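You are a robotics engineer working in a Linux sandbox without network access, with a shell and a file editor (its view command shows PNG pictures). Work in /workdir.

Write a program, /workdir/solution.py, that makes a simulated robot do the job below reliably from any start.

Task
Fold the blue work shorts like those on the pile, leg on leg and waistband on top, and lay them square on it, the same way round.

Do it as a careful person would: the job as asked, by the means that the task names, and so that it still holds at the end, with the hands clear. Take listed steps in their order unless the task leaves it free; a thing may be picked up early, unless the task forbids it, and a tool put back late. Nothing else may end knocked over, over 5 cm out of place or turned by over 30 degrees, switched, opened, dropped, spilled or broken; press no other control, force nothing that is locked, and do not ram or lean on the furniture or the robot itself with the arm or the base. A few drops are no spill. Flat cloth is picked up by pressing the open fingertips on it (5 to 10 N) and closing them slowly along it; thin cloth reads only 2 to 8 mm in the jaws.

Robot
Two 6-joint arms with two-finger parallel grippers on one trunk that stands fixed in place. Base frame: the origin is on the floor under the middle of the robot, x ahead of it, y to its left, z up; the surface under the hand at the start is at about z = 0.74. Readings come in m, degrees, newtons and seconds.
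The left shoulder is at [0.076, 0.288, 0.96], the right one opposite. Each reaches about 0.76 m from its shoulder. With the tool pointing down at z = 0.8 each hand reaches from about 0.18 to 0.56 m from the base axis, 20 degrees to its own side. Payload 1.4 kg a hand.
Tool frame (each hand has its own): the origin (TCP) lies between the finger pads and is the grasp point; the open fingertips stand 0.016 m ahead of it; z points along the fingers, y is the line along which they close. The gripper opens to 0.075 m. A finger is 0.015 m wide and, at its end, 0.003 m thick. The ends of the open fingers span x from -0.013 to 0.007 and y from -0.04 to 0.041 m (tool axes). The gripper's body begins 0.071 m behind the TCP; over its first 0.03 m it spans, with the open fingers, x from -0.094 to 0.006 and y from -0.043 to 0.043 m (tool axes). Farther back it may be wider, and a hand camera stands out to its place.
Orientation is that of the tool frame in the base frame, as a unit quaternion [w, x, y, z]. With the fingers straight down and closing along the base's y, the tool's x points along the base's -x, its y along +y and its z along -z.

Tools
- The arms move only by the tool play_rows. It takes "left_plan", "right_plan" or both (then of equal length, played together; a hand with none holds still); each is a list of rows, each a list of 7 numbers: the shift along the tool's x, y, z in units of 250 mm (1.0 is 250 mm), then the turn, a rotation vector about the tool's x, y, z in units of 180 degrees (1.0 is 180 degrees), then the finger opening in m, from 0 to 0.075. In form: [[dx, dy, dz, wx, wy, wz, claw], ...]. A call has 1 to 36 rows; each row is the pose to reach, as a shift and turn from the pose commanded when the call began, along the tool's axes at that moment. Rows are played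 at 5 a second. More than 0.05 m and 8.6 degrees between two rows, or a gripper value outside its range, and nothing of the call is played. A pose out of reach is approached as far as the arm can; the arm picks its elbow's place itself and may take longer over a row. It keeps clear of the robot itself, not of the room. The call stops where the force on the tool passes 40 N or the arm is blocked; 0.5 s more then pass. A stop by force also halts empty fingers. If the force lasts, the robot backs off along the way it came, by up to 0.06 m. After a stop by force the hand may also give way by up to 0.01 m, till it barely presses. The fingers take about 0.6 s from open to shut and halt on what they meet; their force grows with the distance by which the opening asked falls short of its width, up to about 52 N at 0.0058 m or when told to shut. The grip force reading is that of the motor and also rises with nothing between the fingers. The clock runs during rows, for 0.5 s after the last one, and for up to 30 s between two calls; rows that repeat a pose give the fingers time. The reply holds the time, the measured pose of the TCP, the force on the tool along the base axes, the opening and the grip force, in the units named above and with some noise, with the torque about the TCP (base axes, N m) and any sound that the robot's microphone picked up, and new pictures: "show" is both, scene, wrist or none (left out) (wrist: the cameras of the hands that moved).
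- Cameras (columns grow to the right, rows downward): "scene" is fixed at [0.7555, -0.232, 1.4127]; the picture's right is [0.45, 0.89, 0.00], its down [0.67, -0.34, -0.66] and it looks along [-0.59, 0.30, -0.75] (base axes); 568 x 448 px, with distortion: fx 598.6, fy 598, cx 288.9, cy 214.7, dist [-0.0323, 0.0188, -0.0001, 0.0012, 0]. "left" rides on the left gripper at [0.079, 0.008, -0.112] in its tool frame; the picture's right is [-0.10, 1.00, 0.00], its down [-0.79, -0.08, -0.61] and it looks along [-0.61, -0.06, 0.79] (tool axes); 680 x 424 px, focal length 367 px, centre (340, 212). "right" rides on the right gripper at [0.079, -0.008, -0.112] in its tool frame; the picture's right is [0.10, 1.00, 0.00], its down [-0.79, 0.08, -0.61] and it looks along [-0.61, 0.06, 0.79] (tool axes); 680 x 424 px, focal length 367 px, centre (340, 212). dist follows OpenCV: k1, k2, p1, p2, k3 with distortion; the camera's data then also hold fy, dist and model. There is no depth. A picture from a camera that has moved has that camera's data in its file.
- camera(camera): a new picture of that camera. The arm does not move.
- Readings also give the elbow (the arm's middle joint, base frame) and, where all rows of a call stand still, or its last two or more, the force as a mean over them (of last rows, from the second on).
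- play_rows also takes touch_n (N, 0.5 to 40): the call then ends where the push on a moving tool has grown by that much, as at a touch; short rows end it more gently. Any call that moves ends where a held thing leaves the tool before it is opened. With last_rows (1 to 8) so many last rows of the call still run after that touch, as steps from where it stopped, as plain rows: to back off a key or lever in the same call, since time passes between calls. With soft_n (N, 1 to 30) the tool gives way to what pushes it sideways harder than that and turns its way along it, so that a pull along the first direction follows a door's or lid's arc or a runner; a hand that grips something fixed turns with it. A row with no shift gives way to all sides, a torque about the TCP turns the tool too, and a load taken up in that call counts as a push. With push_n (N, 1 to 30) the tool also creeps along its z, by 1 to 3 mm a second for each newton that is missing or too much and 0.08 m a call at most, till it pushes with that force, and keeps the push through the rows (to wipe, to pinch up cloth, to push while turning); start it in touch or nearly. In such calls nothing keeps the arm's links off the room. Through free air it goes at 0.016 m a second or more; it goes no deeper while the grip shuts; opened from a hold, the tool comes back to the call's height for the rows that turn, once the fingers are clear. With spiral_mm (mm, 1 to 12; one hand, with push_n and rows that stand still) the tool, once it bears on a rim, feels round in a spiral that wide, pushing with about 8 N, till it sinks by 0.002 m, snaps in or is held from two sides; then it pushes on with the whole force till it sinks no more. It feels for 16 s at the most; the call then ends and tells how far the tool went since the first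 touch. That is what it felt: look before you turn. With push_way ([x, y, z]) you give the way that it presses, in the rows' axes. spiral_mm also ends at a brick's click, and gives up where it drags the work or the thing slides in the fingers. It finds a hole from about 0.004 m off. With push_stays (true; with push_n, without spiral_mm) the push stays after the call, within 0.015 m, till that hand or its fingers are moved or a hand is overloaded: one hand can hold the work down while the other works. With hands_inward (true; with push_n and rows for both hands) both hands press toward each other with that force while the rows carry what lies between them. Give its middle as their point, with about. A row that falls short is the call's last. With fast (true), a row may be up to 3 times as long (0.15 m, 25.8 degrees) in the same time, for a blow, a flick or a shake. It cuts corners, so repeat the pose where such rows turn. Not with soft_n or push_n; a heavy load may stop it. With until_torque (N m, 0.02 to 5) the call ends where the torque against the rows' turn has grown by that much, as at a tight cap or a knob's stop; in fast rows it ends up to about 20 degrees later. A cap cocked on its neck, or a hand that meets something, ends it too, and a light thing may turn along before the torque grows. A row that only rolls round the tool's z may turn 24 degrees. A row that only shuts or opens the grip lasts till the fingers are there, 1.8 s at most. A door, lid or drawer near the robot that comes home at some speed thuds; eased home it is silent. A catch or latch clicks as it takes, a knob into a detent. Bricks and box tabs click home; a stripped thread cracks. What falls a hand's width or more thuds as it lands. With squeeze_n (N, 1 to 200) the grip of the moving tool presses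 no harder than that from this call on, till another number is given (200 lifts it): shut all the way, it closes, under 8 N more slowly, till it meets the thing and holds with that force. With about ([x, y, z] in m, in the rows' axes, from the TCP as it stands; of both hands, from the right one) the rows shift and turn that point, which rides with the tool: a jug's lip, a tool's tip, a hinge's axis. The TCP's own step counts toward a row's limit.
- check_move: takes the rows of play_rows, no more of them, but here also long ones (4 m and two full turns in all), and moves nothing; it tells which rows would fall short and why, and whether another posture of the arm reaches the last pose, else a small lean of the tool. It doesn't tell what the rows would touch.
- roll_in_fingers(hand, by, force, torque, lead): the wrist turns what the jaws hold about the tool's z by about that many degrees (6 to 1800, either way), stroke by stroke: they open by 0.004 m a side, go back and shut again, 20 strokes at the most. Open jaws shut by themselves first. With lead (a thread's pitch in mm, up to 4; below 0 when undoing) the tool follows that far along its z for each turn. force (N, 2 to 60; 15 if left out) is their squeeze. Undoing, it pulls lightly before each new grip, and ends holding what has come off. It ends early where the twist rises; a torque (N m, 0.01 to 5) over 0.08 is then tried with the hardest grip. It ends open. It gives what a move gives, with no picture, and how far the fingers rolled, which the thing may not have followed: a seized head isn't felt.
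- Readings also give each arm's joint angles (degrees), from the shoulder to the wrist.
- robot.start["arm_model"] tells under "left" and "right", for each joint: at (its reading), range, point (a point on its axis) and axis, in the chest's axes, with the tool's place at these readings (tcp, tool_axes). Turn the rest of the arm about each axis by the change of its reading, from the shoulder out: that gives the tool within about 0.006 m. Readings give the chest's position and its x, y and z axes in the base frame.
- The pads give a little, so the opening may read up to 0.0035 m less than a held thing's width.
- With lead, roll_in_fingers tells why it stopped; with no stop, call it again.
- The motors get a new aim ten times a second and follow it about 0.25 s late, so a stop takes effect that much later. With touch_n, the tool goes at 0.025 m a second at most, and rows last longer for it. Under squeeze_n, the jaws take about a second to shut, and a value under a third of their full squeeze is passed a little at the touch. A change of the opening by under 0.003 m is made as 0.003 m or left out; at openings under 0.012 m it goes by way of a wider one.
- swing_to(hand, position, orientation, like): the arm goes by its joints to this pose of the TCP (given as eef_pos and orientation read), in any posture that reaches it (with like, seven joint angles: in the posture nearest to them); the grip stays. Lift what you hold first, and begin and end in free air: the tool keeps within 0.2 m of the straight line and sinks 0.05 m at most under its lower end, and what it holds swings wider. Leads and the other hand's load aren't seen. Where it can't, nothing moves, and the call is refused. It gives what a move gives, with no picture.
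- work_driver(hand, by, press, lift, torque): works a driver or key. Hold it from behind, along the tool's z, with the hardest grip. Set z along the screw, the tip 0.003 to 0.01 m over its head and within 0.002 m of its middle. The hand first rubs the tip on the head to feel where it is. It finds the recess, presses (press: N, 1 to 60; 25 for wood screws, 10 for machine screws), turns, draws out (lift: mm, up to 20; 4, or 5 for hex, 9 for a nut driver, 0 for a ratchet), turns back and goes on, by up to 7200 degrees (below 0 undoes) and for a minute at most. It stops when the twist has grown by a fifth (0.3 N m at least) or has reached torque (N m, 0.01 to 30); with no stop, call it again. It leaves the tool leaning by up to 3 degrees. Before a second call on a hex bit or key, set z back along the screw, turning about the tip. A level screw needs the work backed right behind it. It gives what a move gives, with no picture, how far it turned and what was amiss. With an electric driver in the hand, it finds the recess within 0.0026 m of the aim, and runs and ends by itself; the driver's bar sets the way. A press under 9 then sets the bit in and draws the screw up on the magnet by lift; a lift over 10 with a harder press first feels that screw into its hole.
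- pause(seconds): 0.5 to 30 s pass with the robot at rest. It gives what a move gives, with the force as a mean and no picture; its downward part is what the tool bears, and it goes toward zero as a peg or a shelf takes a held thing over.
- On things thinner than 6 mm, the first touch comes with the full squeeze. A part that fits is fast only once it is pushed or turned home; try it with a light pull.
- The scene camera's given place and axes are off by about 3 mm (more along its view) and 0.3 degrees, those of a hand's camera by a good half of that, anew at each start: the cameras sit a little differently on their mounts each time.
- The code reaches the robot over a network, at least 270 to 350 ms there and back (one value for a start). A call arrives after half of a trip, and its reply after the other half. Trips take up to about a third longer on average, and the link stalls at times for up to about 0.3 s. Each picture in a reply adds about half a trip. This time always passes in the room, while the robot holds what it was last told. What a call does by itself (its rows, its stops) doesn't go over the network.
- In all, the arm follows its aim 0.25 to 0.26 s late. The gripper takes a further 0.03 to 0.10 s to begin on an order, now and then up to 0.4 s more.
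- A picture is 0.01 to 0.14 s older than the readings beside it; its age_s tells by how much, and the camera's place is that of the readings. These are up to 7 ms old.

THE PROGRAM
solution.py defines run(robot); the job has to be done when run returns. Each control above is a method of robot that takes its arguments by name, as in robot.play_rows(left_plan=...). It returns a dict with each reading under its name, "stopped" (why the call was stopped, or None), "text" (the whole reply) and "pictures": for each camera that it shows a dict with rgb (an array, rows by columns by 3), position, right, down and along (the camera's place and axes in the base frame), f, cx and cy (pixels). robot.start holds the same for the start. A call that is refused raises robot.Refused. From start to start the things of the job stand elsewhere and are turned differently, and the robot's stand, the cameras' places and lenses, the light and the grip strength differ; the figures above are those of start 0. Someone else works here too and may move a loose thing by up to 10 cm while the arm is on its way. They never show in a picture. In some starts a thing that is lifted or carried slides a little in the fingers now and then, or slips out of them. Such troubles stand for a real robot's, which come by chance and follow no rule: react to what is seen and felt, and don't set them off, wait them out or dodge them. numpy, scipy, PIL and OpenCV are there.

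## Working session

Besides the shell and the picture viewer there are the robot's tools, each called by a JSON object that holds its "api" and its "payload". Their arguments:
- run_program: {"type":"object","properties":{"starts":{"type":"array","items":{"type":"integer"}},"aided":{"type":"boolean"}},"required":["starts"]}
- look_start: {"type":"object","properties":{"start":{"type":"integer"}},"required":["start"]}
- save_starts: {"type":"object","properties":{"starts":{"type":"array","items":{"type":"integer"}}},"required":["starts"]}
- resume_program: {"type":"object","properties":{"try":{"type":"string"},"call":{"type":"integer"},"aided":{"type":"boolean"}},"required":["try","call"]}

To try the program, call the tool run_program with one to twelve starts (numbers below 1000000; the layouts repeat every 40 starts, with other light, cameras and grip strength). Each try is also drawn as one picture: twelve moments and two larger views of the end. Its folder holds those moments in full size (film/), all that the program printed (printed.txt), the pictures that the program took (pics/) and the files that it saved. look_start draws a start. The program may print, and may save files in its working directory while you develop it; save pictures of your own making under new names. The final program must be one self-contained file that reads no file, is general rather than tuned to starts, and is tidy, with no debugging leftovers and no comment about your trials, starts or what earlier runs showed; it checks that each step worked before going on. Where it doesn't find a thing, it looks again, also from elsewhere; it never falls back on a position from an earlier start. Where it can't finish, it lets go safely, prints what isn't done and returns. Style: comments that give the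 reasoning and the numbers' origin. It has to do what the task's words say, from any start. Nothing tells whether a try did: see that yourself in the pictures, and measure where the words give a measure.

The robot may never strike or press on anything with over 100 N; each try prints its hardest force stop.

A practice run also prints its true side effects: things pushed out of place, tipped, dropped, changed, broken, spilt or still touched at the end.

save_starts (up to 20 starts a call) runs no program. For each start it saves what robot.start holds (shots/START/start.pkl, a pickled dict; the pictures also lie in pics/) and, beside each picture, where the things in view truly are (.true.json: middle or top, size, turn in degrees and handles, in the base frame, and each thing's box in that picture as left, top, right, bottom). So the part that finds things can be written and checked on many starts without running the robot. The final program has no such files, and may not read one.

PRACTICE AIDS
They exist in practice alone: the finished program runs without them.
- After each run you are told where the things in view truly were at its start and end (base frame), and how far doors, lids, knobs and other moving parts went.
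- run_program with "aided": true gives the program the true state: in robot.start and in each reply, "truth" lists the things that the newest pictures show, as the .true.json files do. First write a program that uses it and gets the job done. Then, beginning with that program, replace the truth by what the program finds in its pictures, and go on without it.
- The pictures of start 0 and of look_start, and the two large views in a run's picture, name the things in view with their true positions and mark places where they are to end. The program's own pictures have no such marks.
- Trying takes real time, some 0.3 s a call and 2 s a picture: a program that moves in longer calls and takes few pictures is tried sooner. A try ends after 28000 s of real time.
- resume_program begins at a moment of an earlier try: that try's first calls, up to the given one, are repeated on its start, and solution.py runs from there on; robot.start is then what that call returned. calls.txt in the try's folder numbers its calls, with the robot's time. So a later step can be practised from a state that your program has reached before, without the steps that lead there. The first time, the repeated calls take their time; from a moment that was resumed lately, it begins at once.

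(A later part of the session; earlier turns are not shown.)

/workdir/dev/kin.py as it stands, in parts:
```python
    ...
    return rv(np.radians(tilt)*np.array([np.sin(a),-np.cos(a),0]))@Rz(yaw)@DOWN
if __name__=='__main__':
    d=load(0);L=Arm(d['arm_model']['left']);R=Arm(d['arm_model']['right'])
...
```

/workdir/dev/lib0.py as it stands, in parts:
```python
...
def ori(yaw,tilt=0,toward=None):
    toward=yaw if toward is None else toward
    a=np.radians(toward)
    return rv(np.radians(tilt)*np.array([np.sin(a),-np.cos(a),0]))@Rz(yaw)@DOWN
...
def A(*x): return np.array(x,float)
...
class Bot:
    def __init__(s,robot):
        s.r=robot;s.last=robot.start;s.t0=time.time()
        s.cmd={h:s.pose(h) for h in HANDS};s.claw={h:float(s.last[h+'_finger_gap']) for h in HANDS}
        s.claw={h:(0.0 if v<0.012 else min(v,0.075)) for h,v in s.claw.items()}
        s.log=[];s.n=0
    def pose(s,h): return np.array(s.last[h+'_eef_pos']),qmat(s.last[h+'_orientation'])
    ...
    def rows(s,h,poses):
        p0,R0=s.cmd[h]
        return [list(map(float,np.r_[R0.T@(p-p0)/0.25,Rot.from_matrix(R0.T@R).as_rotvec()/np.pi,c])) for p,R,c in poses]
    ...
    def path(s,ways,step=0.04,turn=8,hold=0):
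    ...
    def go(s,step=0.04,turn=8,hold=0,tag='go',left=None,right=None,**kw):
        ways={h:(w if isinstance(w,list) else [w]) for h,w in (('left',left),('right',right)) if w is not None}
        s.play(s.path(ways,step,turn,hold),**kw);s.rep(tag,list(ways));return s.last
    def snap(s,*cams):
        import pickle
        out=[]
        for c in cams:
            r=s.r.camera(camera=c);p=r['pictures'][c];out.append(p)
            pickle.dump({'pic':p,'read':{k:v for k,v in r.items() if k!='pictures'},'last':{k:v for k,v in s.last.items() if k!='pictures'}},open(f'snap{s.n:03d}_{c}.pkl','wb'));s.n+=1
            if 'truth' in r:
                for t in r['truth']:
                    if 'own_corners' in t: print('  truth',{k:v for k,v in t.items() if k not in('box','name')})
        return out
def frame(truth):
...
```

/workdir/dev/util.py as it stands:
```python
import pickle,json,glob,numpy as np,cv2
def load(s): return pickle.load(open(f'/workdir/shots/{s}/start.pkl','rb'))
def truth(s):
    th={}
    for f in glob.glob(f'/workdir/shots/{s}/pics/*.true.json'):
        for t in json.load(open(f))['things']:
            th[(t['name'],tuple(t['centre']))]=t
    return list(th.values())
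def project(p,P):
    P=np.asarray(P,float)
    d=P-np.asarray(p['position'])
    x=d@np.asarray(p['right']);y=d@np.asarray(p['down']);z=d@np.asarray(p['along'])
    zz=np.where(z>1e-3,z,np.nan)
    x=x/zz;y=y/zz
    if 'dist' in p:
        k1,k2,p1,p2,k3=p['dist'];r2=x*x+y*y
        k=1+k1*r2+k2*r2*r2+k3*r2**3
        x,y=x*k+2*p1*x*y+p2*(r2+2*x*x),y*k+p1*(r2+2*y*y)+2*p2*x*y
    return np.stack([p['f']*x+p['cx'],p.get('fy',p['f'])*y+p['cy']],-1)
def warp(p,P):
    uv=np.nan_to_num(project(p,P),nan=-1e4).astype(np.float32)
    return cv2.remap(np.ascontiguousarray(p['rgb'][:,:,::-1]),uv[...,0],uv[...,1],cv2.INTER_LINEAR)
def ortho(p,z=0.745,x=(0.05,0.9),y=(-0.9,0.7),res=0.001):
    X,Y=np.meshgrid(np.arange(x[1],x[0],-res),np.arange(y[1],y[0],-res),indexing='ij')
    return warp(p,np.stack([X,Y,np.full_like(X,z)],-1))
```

```bash
cd /workdir/runs/004_start9; ls . pics film; grep -v "^  truth" printed.txt; cat calls.txt | cut -c1-200
```

```text
.:
calls.txt
film
film.png
pics
printed.txt
snap000_left.pkl
snap001_right.pkl
snap002_scene.pkl
snap003_left.pkl
snap004_right.pkl
snap005_scene.pkl
snap006_left.pkl
snap007_right.pkl
snap008_left.pkl
snap009_left.pkl
snap010_right.pkl
snap011_scene.pkl
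snap012_left.pkl
snap013_right.pkl
snap014_scene.pkl
snap015_left.pkl
snap016_right.pkl
snap017_scene.pkl
snap018_left.pkl
snap019_right.pkl
snap020_scene.pkl
solution.py

film:
00_0s.png
01_3s.png
02_7s.png
03_7s.png
04_15s.png
05_21s.png
06_22s.png
07_26s.png
08_30s.png
09_30s.png
10_34s.png
11_35s.png

pics:
000_left.json
000_left.png
000_right.json
000_right.png
000_scene.json
000_scene.png
002_left.json
002_left.png
003_right.json
003_right.png
004_scene.json
004_scene.png
006_left.json
006_left.png
007_right.json
007_right.png
008_scene.json
008_scene.png
010_left.json
010_left.png
011_right.json
011_right.png
014_left.json
014_left.png
017_left.json
017_left.png
018_right.json
018_right.png
019_scene.json
019_scene.png
021_left.json
021_left.png
022_right.json
022_right.png
023_scene.json
023_scene.png
025_left.json
025_left.png
026_right.json
026_right.png
027_scene.json
027_scene.png
029_left.json
029_left.png
030_right.json
030_right.png
031_scene.json
031_scene.png
[{'name': 'blue work shorts', 'centre': [0.426, 0.0, 0.743], 'corners': [[0.199, -0.211, 0.751], [0.685, -0.3, 0.746], [0.641, 0.333, 0.746], [0.171, 0.181, 0.747]], 'top_z': 0.758, 'own_corners': [[0.685, -0.3, 0.746], [0.641, 0.333, 0.746], [0.171, 0.181, 0.747], [0.199, -0.211, 0.751]], 'lies_open': 1.0, 'neck': [0.185, -0.017, 0.742]}, {'name': 'folded blue shorts', 'centre': [0.402, -0.512, 0.764], 'size': [0.317, 0.278, 0.016], 'yaw': -90.0, 'tilt': 0, 'foot_top_z': [0.756, 0.772]}, {'name': 'folded blue shorts', 'centre': [0.382, -0.513, 0.748], 'size': [0.317, 0.278, 0.016], 'yaw': -93.0, 'tilt': 0, 'foot_top_z': [0.737, 0.758]}]
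[2.1|2] go left p=[0.2993 0.2492 1.0994] err=[-0.7 -0.8 -0.6] rot=[-0.1  0.5  0.1] F=[0.4, -0.8, 1.2] gap=0.0749 gf=0.0 q=[13.4, -12.3, 0.0, 88.0, 80.4, 95.4, 12.4] stop=None
[2.1|2] go right p=[ 0.302  -0.2468  1.0987] err=[ 2.   3.2 -1.3] rot=[0.2 0.5 0.3] F=[0.1, -0.6, 0.5] gap=0.0749 gf=0.1 q=[13.9, -11.7, 0.0, 87.7, 80.1, 95.5, 12.5] stop=None
clock: 2.1
left_eef_pos: [0.2993, 0.2492, 1.0994]
left_orientation: [0.212, -0.001, 0.977, -0.001]
left_wrist_force: [0.4, -0.8, 1.2]
left_mean force: [0.03, -0.47, 0.14]
left_torque: [0.0, 0.02, 0.06]
left_finger_gap: 0.0749
left_grasp_force: 0.0
left_joint angles: [13.4, -12.3, 0.0, 88.0, 80.4, 95.4, 12.4]
left_elbow: [0.025, 0.3079, 1.2179]
right_eef_pos: [0.302, -0.2468, 1.0987]
right_orientation: [0.212, -0.002, 0.977, 0.002]
right_wrist_force: [0.1, -0.6, 0.5]
right_mean force: [-0.8, 0.47, -1.45]
right_torque: [0.05, 0.01, -0.03]
right_finger_gap: 0.0749
right_grasp_force: 0.1
right_joint angles: [13.9, -11.7, 0.0, 87.7, 80.1, 95.5, 12.5]
right_elbow: [0.027, -0.3079, 1.2181]
left joints allow a turn about the tool's z of: [140.0, -110.0]
right joints allow a turn about the tool's z of: [110.0, -140.0]
chest position: [-0.0001, 0.0001, 0.9599]
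chest axes: [[1.0, 0.0, 0.0], [0.0, 1.0, 0.0], [0.0, 0.0, 1.0]]
[6.1|8] go left p=[0.3008 0.2499 1.0032] err=[ 0.8 -0.1  3.2] rot=[-0.  -0.5  0.2] F=[-0.6, -0.4, 0.1] gap=0.0749 gf=0.1 q=[10.0, 3.4, 0.0, 95.8, 80.4, 90.1, 10.2] stop=None
[6.1|8] go right p=[ 0.3011 -0.4477  1.0002] err=[1.1 2.3 0.2] rot=[ 0.1 -0.2 -0.2] F=[-0.8, 0.5, -0.1] gap=0.0749 gf=0.2 q=[-27.5, 10.8, 0.0, 88.1, 81.0, 89.9, -27.3] stop=None
[11.4|15] go left p=[0.4161 0.2359 0.7926] err=[-1.5216 -1.3146  2.6   ] rot=[ 0.   0.  -0.4] F=[-1.5, 0.5, -0.1] gap=0.049 gf=0.1 q=[8.7, 39.7, 0.0, 95.1, 45.2, 90.0, 12.4] stop=None
[11.4|15] go right p=[ 0.3482 -0.1022  0.9195] err=[-1.8 -2.2 -0.5] rot=[-0.2  0.2 -0.4] F=[-0.6, -0.8, 0.2] gap=0.0749 gf=0.1 q=[31.4, 8.0, 0.0, 110.1, 42.1, 74.9, -35.5] stop=None
STOP stopped in row 6 (left hand): the force on the tool changed by as much as was asked; the commanded pose now lies on the row's line, as far along as the tool got
[15.1|25] go left p=[0.4187 0.2355 0.7589] err=[0. 0. 0.] rot=[0. 0. 0.] F=[0.7, -0.1, 1.0] gap=0.049 gf=0.1 q=[8.7, 44.0, 0.0, 96.3, 39.4, 90.0, 12.4] stop=stopped in row 6 (left hand): the force on the tool changed by as much as was asked; the commanded pose now lies on the row's line, as far along as the tool got
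clock: 15.1
left_eef_pos: [0.4187, 0.2355, 0.7589]
left_orientation: [0.002, -0.032, 0.999, -0.001]
left_wrist_force: [0.7, -0.1, 1.0]
left_torque: [0.02, 0.02, 0.0]
left_finger_gap: 0.049
left_grasp_force: 0.1
left_joint angles: [8.7, 44.0, 0.0, 96.3, 39.4, 90.0, 12.4]
left_elbow: [0.2609, 0.269, 1.1501]
right_eef_pos: [0.3485, -0.1026, 0.9196]
right_orientation: [0.175, -0.556, 0.803, 0.123]
right_wrist_force: [-0.4, -0.7, 0.6]
right_torque: [0.0, -0.01, 0.01]
right_finger_gap: 0.0749
right_grasp_force: 0.1
right_joint angles: [31.4, 8.0, 0.0, 110.1, 42.1, 75.0, -35.4]
right_elbow: [0.1089, -0.2701, 1.2211]
left joints allow a turn about the tool's z of: [130.0, -110.0]
chest position: [-0.0001, 0.0001, 0.9599]
chest axes: [[1.0, 0.0, 0.0], [0.0, 1.0, 0.0], [0.0, 0.0, 1.0]]
stopped in row 6 (left hand): the force on the tool changed by as much as was asked; the commanded pose now lies on the row's line, as far along as the tool got
clock: 20.7
left_eef_pos: [0.4194, 0.2331, 0.7565]
left_orientation: [0.001, -0.035, 0.999, -0.008]
left_wrist_force: [-1.3, 0.1, 7.3]
left_mean force: [-1.22, -0.02, 7.07]
left_torque: [-0.02, -0.09, 0.04]
left_finger_gap: 0.0038
left_grasp_force: 54.9
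left_joint angles: [8.7, 44.6, 0.0, 96.0, 39.1, 89.2, 12.6]
left_elbow: [0.263, 0.269, 1.1479]
right_eef_pos: [0.3485, -0.1025, 0.9196]
right_orientation: [0.175, -0.556, 0.803, 0.123]
right_wrist_force: [-0.3, 0.6, -0.2]
right_mean force: [0.21, -0.1, -0.04]
right_torque: [-0.03, -0.02, 0.04]
right_finger_gap: 0.0749
right_grasp_force: 0.1
right_joint angles: [31.4, 8.0, 0.0, 110.1, 42.1, 75.0, -35.4]
right_elbow: [0.1089, -0.2701, 1.2211]
left joints allow a turn about the tool's z of: [130.0, -110.0]
chest position: [-0.0002, 0.0, 0.9599]
chest axes: [[1.0, 0.0, 0.0001], [0.0, 1.0, 0.0001], [-0.0001, -0.0001, 1.0]]
[20.7|74] pinched left p=[0.4194 0.2331 0.7565] err=[0. 0. 0.] rot=[0. 0. 0.] F=[-1.3, 0.1, 7.3] gap=0.0038 gf=54.9 q=[8.7, 44.6, 0.0, 96.0, 39.1, 89.2, 12.6] stop=None
[20.7|74] pinched right p=[ 0.3485 -0.1025  0.9196] err=[-1.5 -2.5 -0.4] rot=[-0.2  0.3 -0.6] F=[-0.3, 0.6, -0.2] gap=0.0749 gf=0.1 q=[31.4, 8.0, 0.0, 110.1, 42.1, 75.0, -35.4] stop=None
[24.4|104] go left p=[0.4151 0.2171 0.8145] err=[ -4.3   4.  -22. ] rot=[0.3 0.9 0.3] F=[-0.4, 0.9, -0.6] gap=0.0038 gf=54.6 q=[11.0, 38.3, 0.0, 92.0, 50.3, 89.3, 15.3] stop=None
[28.8|132] go left p=[0.4182 0.1146 0.9275] err=[ -1.2   1.5 -19. ] rot=[0.2 0.4 0.2] F=[-2.0, 1.2, -1.6] gap=0.0038 gf=55.4 q=[24.1, 39.8, 0.0, 62.9, 77.3, 89.3, 28.3] stop=None
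[32.8|155] go left p=[0.4182 0.0509 0.9397] err=[ -1.2  52.8 -36.8] rot=[0.3 0.2 0.5] F=[5.9, -3.0, 0.7] gap=0.0038 gf=55.0 q=[31.2, 50.1, 0.0, 42.1, 87.5, 89.4, 35.6] stop=None
[32.8|155] go right p=[ 0.3468 -0.2549  0.9377] err=[ -3.2  95.1 -12.3] rot=[-0.5  0.5 -0.5] F=[0.8, 0.8, 0.4] gap=0.0749 gf=0.0 q=[3.8, -0.7, 0.0, 114.5, 56.0, 67.8, -63.7] stop=None
left hand would fall short: row 1 (row 1: joint 4 at its end (1 is at the shoulder); short by 0.483 m and 0.0 degrees; no clear posture reaches the last pose from here)
1 2.1 s play_rows
2 2.5 s camera
3 3.0 s camera
4 3.5 s camera
5 6.1 s play_rows
6 6.4 s camera
7 6.9 s camera
8 7.5 s camera
9 11.4 s play_rows
10 11.7 s camera
11 12.2 s camera
12 15.1 s play_rows
13 15.5 s camera
14 20.7 s play_rows
15 21.0 s camera
16 21.5 s camera
17 22.0 s camera
18 24.4 s play_rows
19 24.8 s camera
20 25.3 s camera
21 25.8 s camera
22 28.8 s play_rows
23 29.1 s camera
24 29.7 s camera
25 30.2 s camera
26 32.8 s play_rows
27 33.1 s camera
28 33.7 s camera
29 34.2 s camera
30 34.7 s check_move
```

View /workdir/runs/004_start9/film.png

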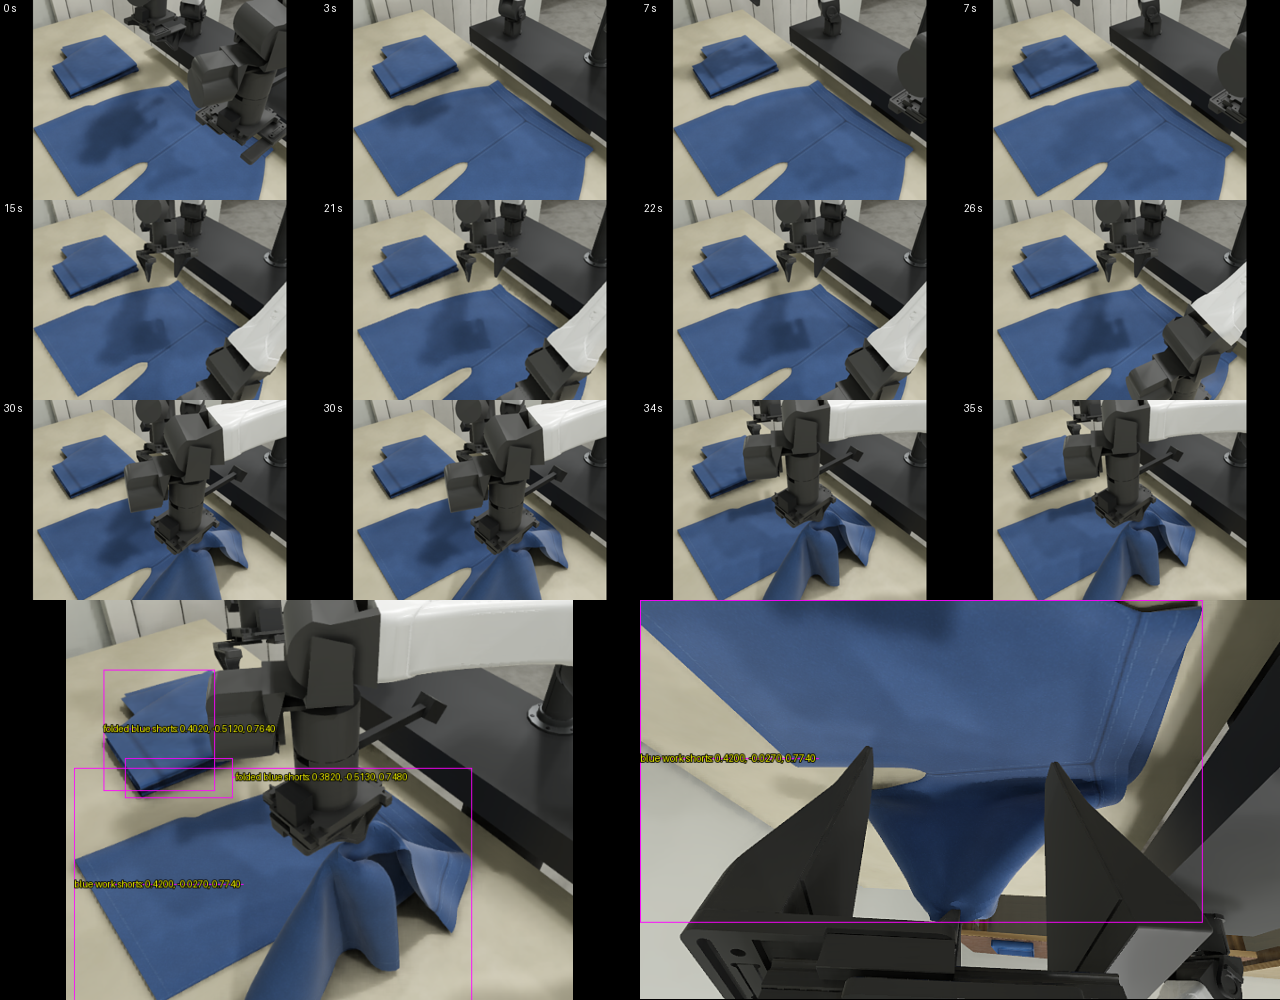

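```bash
cd /workdir/dev; cat > mont.py <<'EOF'
import sys,glob,cv2,numpy as np,os
def mont(files,out,cols=3,w=640):
    ims=[]
    for f in files:
        im=cv2.imread(f);h=int(w*424/680);s=min(w/im.shape[1],h/im.shape[0])
        im=cv2.resize(im,None,fx=s,fy=s,interpolation=cv2.INTER_AREA);c=np.zeros((h,w,3),np.uint8);c[:im.shape[0],:im.shape[1]]=im[:h,:w]
        cv2.putText(c,os.path.basename(f)[:-4],(4,16),0,0.55,(0,255,255),2);ims.append(c)
    while len(ims)%cols: ims.append(ims[0]*0)
    cv2.imwrite(out,np.vstack([np.hstack(ims[i:i+cols]) for i in range(0,len(ims),cols)]),[cv2.IMWRITE_JPEG_QUALITY,90])
if __name__=='__main__':
    run=sys.argv[1];d=glob.glob(f'/workdir/runs/{run}*')[0]
    cols=int(sys.argv[2]);w=int(sys.argv[3])
    fs=[]
    for a in sys.argv[4:]: fs+=sorted(glob.glob(f'{d}/pics/{a}*.png'))
    mont(fs,'/workdir/pics/m.jpg',cols,w)
EOF
python3 mont.py 004 3 600 002 003 006 007 010 014 017 021 022 025 026 029
```

```text
(no output)
```

View /workdir/pics/m.jpg

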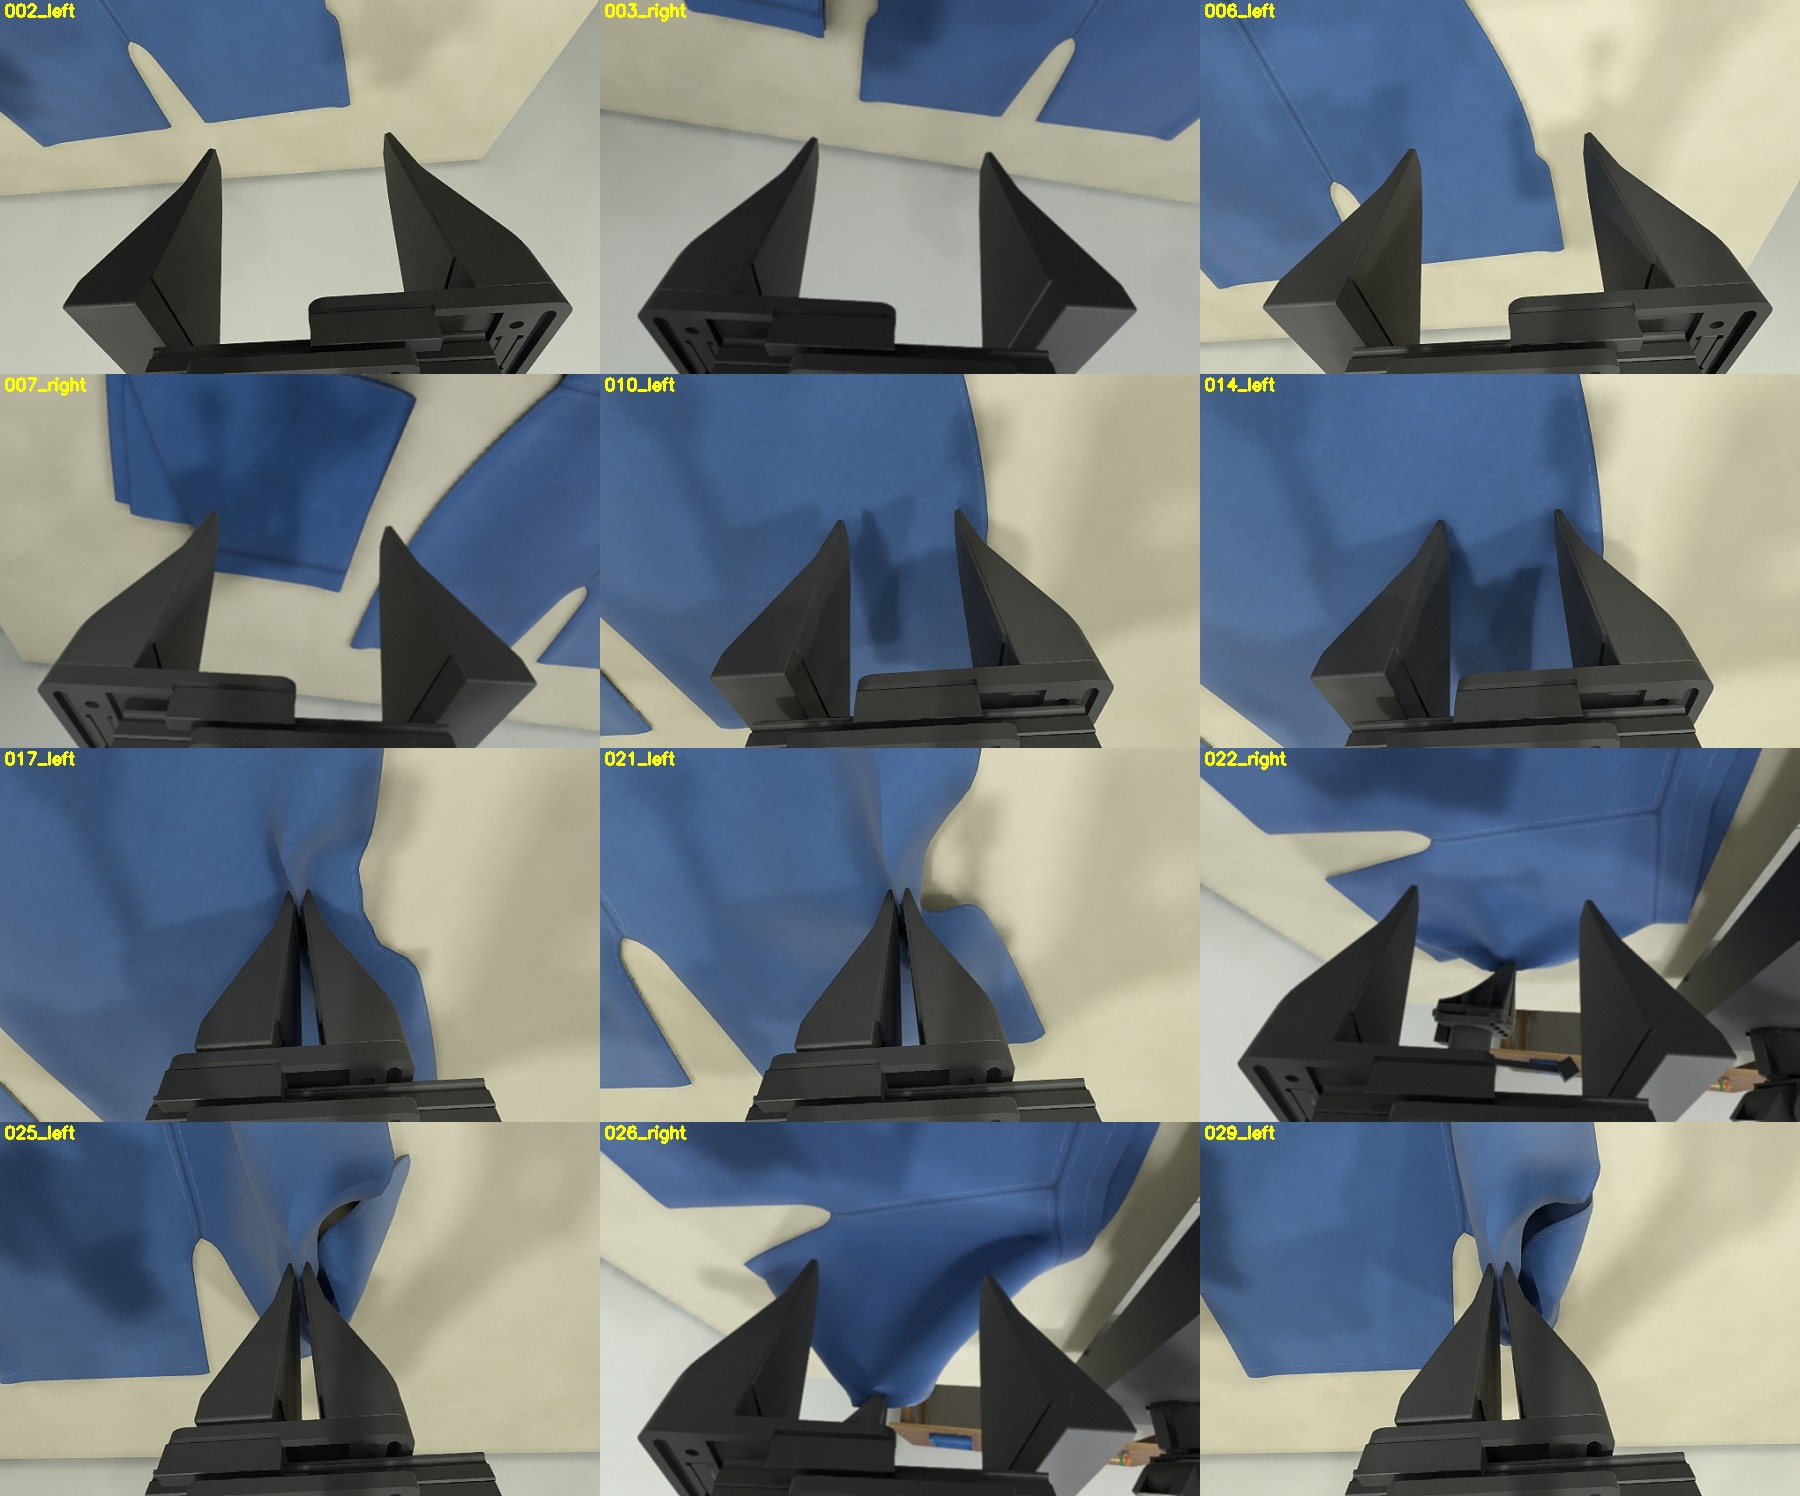

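```bash
cd /workdir/dev; cat > a2.py <<'EOF'
from util import *
from scipy.optimize import least_squares
from scipy.spatial.transform import Rotation as Rot
from scipy.spatial import cKDTree
# template outline from median scene mosaic
ims=[]
for s in range(40):
    d=load(s);T=truth(s)
    t=[t for t in T if 'own_corners' in t][0]
    c=np.array(t['own_corners']);o=(c[2]+c[3])/2;v=c[2]-c[3];v[2]=0;v/=np.linalg.norm(v);u=np.array([v[1],-v[0],0]);o[2]=0.745
    U,V=np.meshgrid(np.arange(0.55,-0.05,-0.001),np.arange(0.35,-0.35,-0.001),indexing='ij')
    im=warp(d['pictures']['scene'],o+U[...,None]*u+V[...,None]*v).astype(float)
    blue=(im[...,0]>1.35*im[...,2])&(im.sum(-1)>60);tab=(im[...,2]>1.05*im[...,0])&(im.sum(-1)>200)
    ims.append((blue,tab))
B=sum(i[0].astype(int) for i in ims);Tb=sum(i[1].astype(int) for i in ims)
m=(B>Tb).astype(np.uint8)
m=cv2.medianBlur(m,5)
cs=max(cv2.findContours(m,cv2.RETR_EXTERNAL,cv2.CHAIN_APPROX_NONE)[0],key=cv2.contourArea)
uv=np.c_[0.55-cs[:,0,1]*0.001,0.35-cs[:,0,0]*0.001]
np.save('outline.npy',uv)
ap=cv2.approxPolyDP(cs,1.5,True);print(np.c_[0.55-ap[:,0,1]*0.001,0.35-ap[:,0,0]*0.001].round(3).tolist())
EOF
python3 a2.py; cat > a3.py <<'EOF'
from util import *
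import sys
from scipy.optimize import least_squares
from scipy.spatial.transform import Rotation as Rot
from scipy.spatial import cKDTree
np.set_printoptions(precision=3,suppress=True,linewidth=200)
uv=np.load('outline.npy')
def edgepts(rgb):
    im=cv2.GaussianBlur(rgb.astype(np.float32),(0,0),0.8)
    blue=(im[...,2]>1.35*im[...,0])&(im.sum(-1)>60);tab=(im[...,0]>1.0*im[...,2])&(im.sum(-1)>250)
    e=blue&(cv2.erode(blue.astype(np.uint8),np.ones((3,3)))==0)&(cv2.dilate(tab.astype(np.uint8),np.ones((7,7)))>0)
    return np.argwhere(e)[:,::-1].astype(float)
def fit(p,t,tcp,free=True):
    c=np.array(t['own_corners']);o=(c[2]+c[3])/2;v=c[2]-c[3];v[2]=0;v/=np.linalg.norm(v);u=np.array([v[1],-v[0],0]);o[2]=0
    tree=cKDTree(o[:2]+uv[:,:1]*u[:2]+uv[:,1:]*v[:2])
    E=edgepts(p['rgb'])[::3]
    R=np.array([p['right'],p['down'],p['along']]).T
    rays=np.c_[(E[:,0]-p['cx'])/p['f'],(E[:,1]-p['cy'])/p['f'],np.ones(len(E))]@R.T
    def res(x):
        Q=Rot.from_rotvec(x[:3]).as_matrix();pos=tcp+Q@(p['position']-tcp)+x[3:]
        r=rays@Q.T;P=pos+r*((0.745-pos[2])/r[:,2])[:,None]
        return np.r_[np.minimum(tree.query(P[:,:2])[0],0.05),x[3:]*0.1]
    x=np.zeros(6)
    for sc in (0.02,0.005,0.002): x=least_squares(res,x,loss='cauchy',f_scale=sc).x
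    r=res(x);return np.degrees(x[:3]),x[3:]*1000,np.median(r)*1000,(r<0.004).sum()
if __name__=='__main__':
  for s in range(12):
    d=load(s);t=[t for t in truth(s) if 'own_corners' in t][0]
    for h in ('left','right'): print(s,h,*fit(d['pictures'][h],t,np.array(d[h+'_eef_pos'])))
  t=[t for t in truth(9) if 'own_corners' in t][0]
  for f in sorted(glob.glob('../runs/004*/snap00[0-7]*.pkl')):
    h=f.split('_')[-1][:-4]
    if h=='scene': continue
    d=pickle.load(open(f,'rb'));print(f[-18:],*fit(d['pic'],t,np.array(d['last'][h+'_eef_pos'])))
EOF
python3 a3.py
```

```text
[[0.479, 0.31], [0.377, 0.301], [0.373, 0.298], [0.35, 0.299], [0.321, 0.296], [0.308, 0.293], [0.287, 0.28], [0.258, 0.279], [0.219, 0.272], [0.156, 0.253], [0.096, 0.226], [0.044, 0.197], [0.037, 0.195], [0.001, 0.195], [-0.002, 0.192], [-0.004, 0.18], [0.004, 0.137], [0.004, -0.148], [-0.005, -0.185], [-0.005, -0.192], [-0.001, -0.198], [0.008, -0.201], [0.033, -0.2], [0.044, -0.203], [0.116, -0.242], [0.178, -0.267], [0.234, -0.281], [0.289, -0.284], [0.306, -0.297], [0.327, -0.303], [0.338, -0.302], [0.415, -0.311], [0.435, -0.311], [0.441, -0.309], [0.469, -0.314], [0.48, -0.314], [0.482, -0.312], [0.479, -0.283], [0.48, -0.053], [0.477, -0.036], [0.46, -0.031], [0.411, -0.029], [0.347, -0.021], [0.319, -0.02], [0.303, -0.015], [0.296, -0.007], [0.297, 0.003], [0.304, 0.009], [0.314, 0.013], [0.368, 0.02], [0.4, 0.021], [0.416, 0.025], [0.44, 0.024], [0.459, 0.028], [0.466, 0.026], [0.47, 0.033], [0.477, 0.038], [0.481, 0.046], [0.48, 0.089], [0.482, 0.095], [0.48, 0.11], [0.48, 0.272], [0.483, 0.302]]
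0 left [ 3.966  1.195 -1.131] [4.993 2.118 3.613] 0.986774667101332 277
0 right [-0.598  0.125  0.082] [-2.144  7.554  7.552] 1.5931427331854062 232
1 left [ 0.619 -1.143 -1.791] [ 4.042 -4.515  6.004] 1.0473936649636653 250
1 right [-2.372  1.931  3.767] [-4.468  2.876  1.099] 1.3087032895922672 206
2 left [ 0.571 -0.928  0.845] [ 2.316 -8.169  4.771] 1.08398345211678 264
2 right [ 0.641 -1.011 -0.433] [9.294 0.526 4.955] 1.074615217529575 212
3 left [4.24  2.117 2.588] [14.379  3.064 14.114] 0.9033757340286477 221
3 right [-1.25   0.886 -1.436] [-5.531 14.451 17.125] 2.772647334857469 206
4 left [ 1.885  1.633 -1.061] [ 3.96  -0.993  6.628] 0.9908415724783626 278
4 right [-0.789 -1.06   1.882] [-0.844  4.952  6.771] 1.4899558864725142 264
5 left [4.117 3.486 0.362] [13.151 -1.274 18.059] 0.950788284027113 221
5 right [ 1.834 -0.256 -1.28 ] [10.328  1.392  9.069] 1.1968734260859835 214
6 left [ 3.305  3.131 -1.85 ] [-1.543  2.38   7.536] 1.2745266871693994 279
6 right [-0.098 -1.12   0.998] [ 1.648 10.041  6.585] 1.4299441708858573 247
7 left [ 1.544 -2.758  0.075] [12.988 -2.353 -1.235] 1.0317546717253192 248
7 right [-1.342 -1.744 -1.303] [4.002 8.784 4.217] 1.6399851678464463 240
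8 left [1.794 0.68  2.025] [ 4.965 -5.386  9.941] 0.9392517368331197 242
8 right [-2.266 -1.367  3.142] [-5.286  4.033  5.243] 2.6964367339630235 194
9 left [0.902 2.497 0.77 ] [14.103  2.616  4.521] 0.832370265708072 222
9 right [-2.026 -2.824  4.286] [-3.414  8.828  4.569] 1.607382643876738 251
10 left [-1.264 -1.759  0.161] [  2.073 -10.781   4.749] 1.0034969881639524 263
10 right [ 0.217 -1.436  3.498] [5.055 7.161 4.222] 1.5986113001026685 265
11 left [-0.018  1.447  4.863] [15.497  0.78   9.571] 0.8724608766262693 223
11 right [ 1.01  -0.281  0.582] [-9.9    2.679  1.886] 0.6889199516997865 194
9/snap000_left.pkl [0.285 2.287 0.642] [14.789 -1.123  1.387] 1.1707338380567842 274
/snap001_right.pkl [-2.516 -1.264  3.857] [14.459  0.851  5.846] 1.6455860375339122 252
9/snap003_left.pkl [0.336 1.923 0.133] [14.405  3.873  0.155] 1.3319636954446152 266
/snap004_right.pkl [-0.334 -0.908  6.192] [ 13.299 -12.244  -7.443] 12.478131397352707 236
9/snap006_left.pkl [2.471 1.455 1.904] [-1.235 -7.08   9.146] 1.0610103629431156 217
/snap007_right.pkl [-1.393 -3.937  3.64 ] [7.846 4.329 3.092] 1.6580742509706687 331
```

```bash
cd /workdir/dev; python3 - <<'EOF'
import re
s=open('lib0.py').read()
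s=s.replace("""            if 'truth' in r:
                for t in r['truth']:
                    if 'own_corners' in t: print('  truth',{k:v for k,v in t.items() if k not in('box','name')})
""","""        if 'truth' in r:
            for t in r['truth']:
                if 'own_corners' in t: print('  truth',t['own_corners'],t['neck'],t['top_z'],t['lies_open'])
""")
s=s.replace("        s.log=[];s.n=0","        s.log=[];s.n=0")
open('lib0.py','w').write(s)
EOF
cat > e2.py <<'EOF'
def run(robot):
    import pickle
    b=Bot(robot)
    P=[(0.22,0.22,1.03,0,0),(0.20,0.20,0.98,0,-15),(0.35,0.25,0.98,-30,0),(0.40,0.32,0.98,-70,0),(0.50,0.30,0.93,-100,0),(0.45,0.22,0.90,-60,-15),
       (0.55,0.30,0.88,0,15),(0.62,0.32,0.84,0,30),(0.45,0.12,0.90,-20,0),(0.3,0.10,0.92,-60,0),(0.25,0.18,0.85,0,0),(0.28,0.22,0.92,40,0),(0.35,0.45,0.97,-50,0),(0.25,0.5,0.95,-20,-10),(0.22,0.22,1.03,0,0)]
    out=[]
    for x,y,z,yaw,tilt in P:
        r=b.go(left=(A(x,y,z),ori(yaw,tilt)),right=(A(x,-y,z),ori(-yaw,tilt)),hold=2,show='wrist')
        if r['stopped'] or 'short' in r['text']: print(r['text'])
        out.append(r)
    pickle.dump([robot.start]+out,open('cal.pkl','wb'))
    for h,p,R in [('left',A(0.18,0.2,0.755),ori(0)),('left',A(0.15,0.2,0.755),ori(0)),('left',A(0.12,0.2,0.755),ori(0)),('left',A(0.18,0.1,0.755),ori(0)),('left',A(0.18,0.0,0.755),ori(0)),('left',A(0.18,0.28,0.755),ori(0)),('left',A(0.18,0.28,0.755),ori(0,20))]:
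        print(h,p,robot.check_move(**{h+'_plan':b.rows(h,[(p+A(0.05,0,0.1),R,0.04),(p,R,0.04)])})['text'])
EOF
cat lib0.py e2.py > ../solution.py
```

```text
(no output)
```

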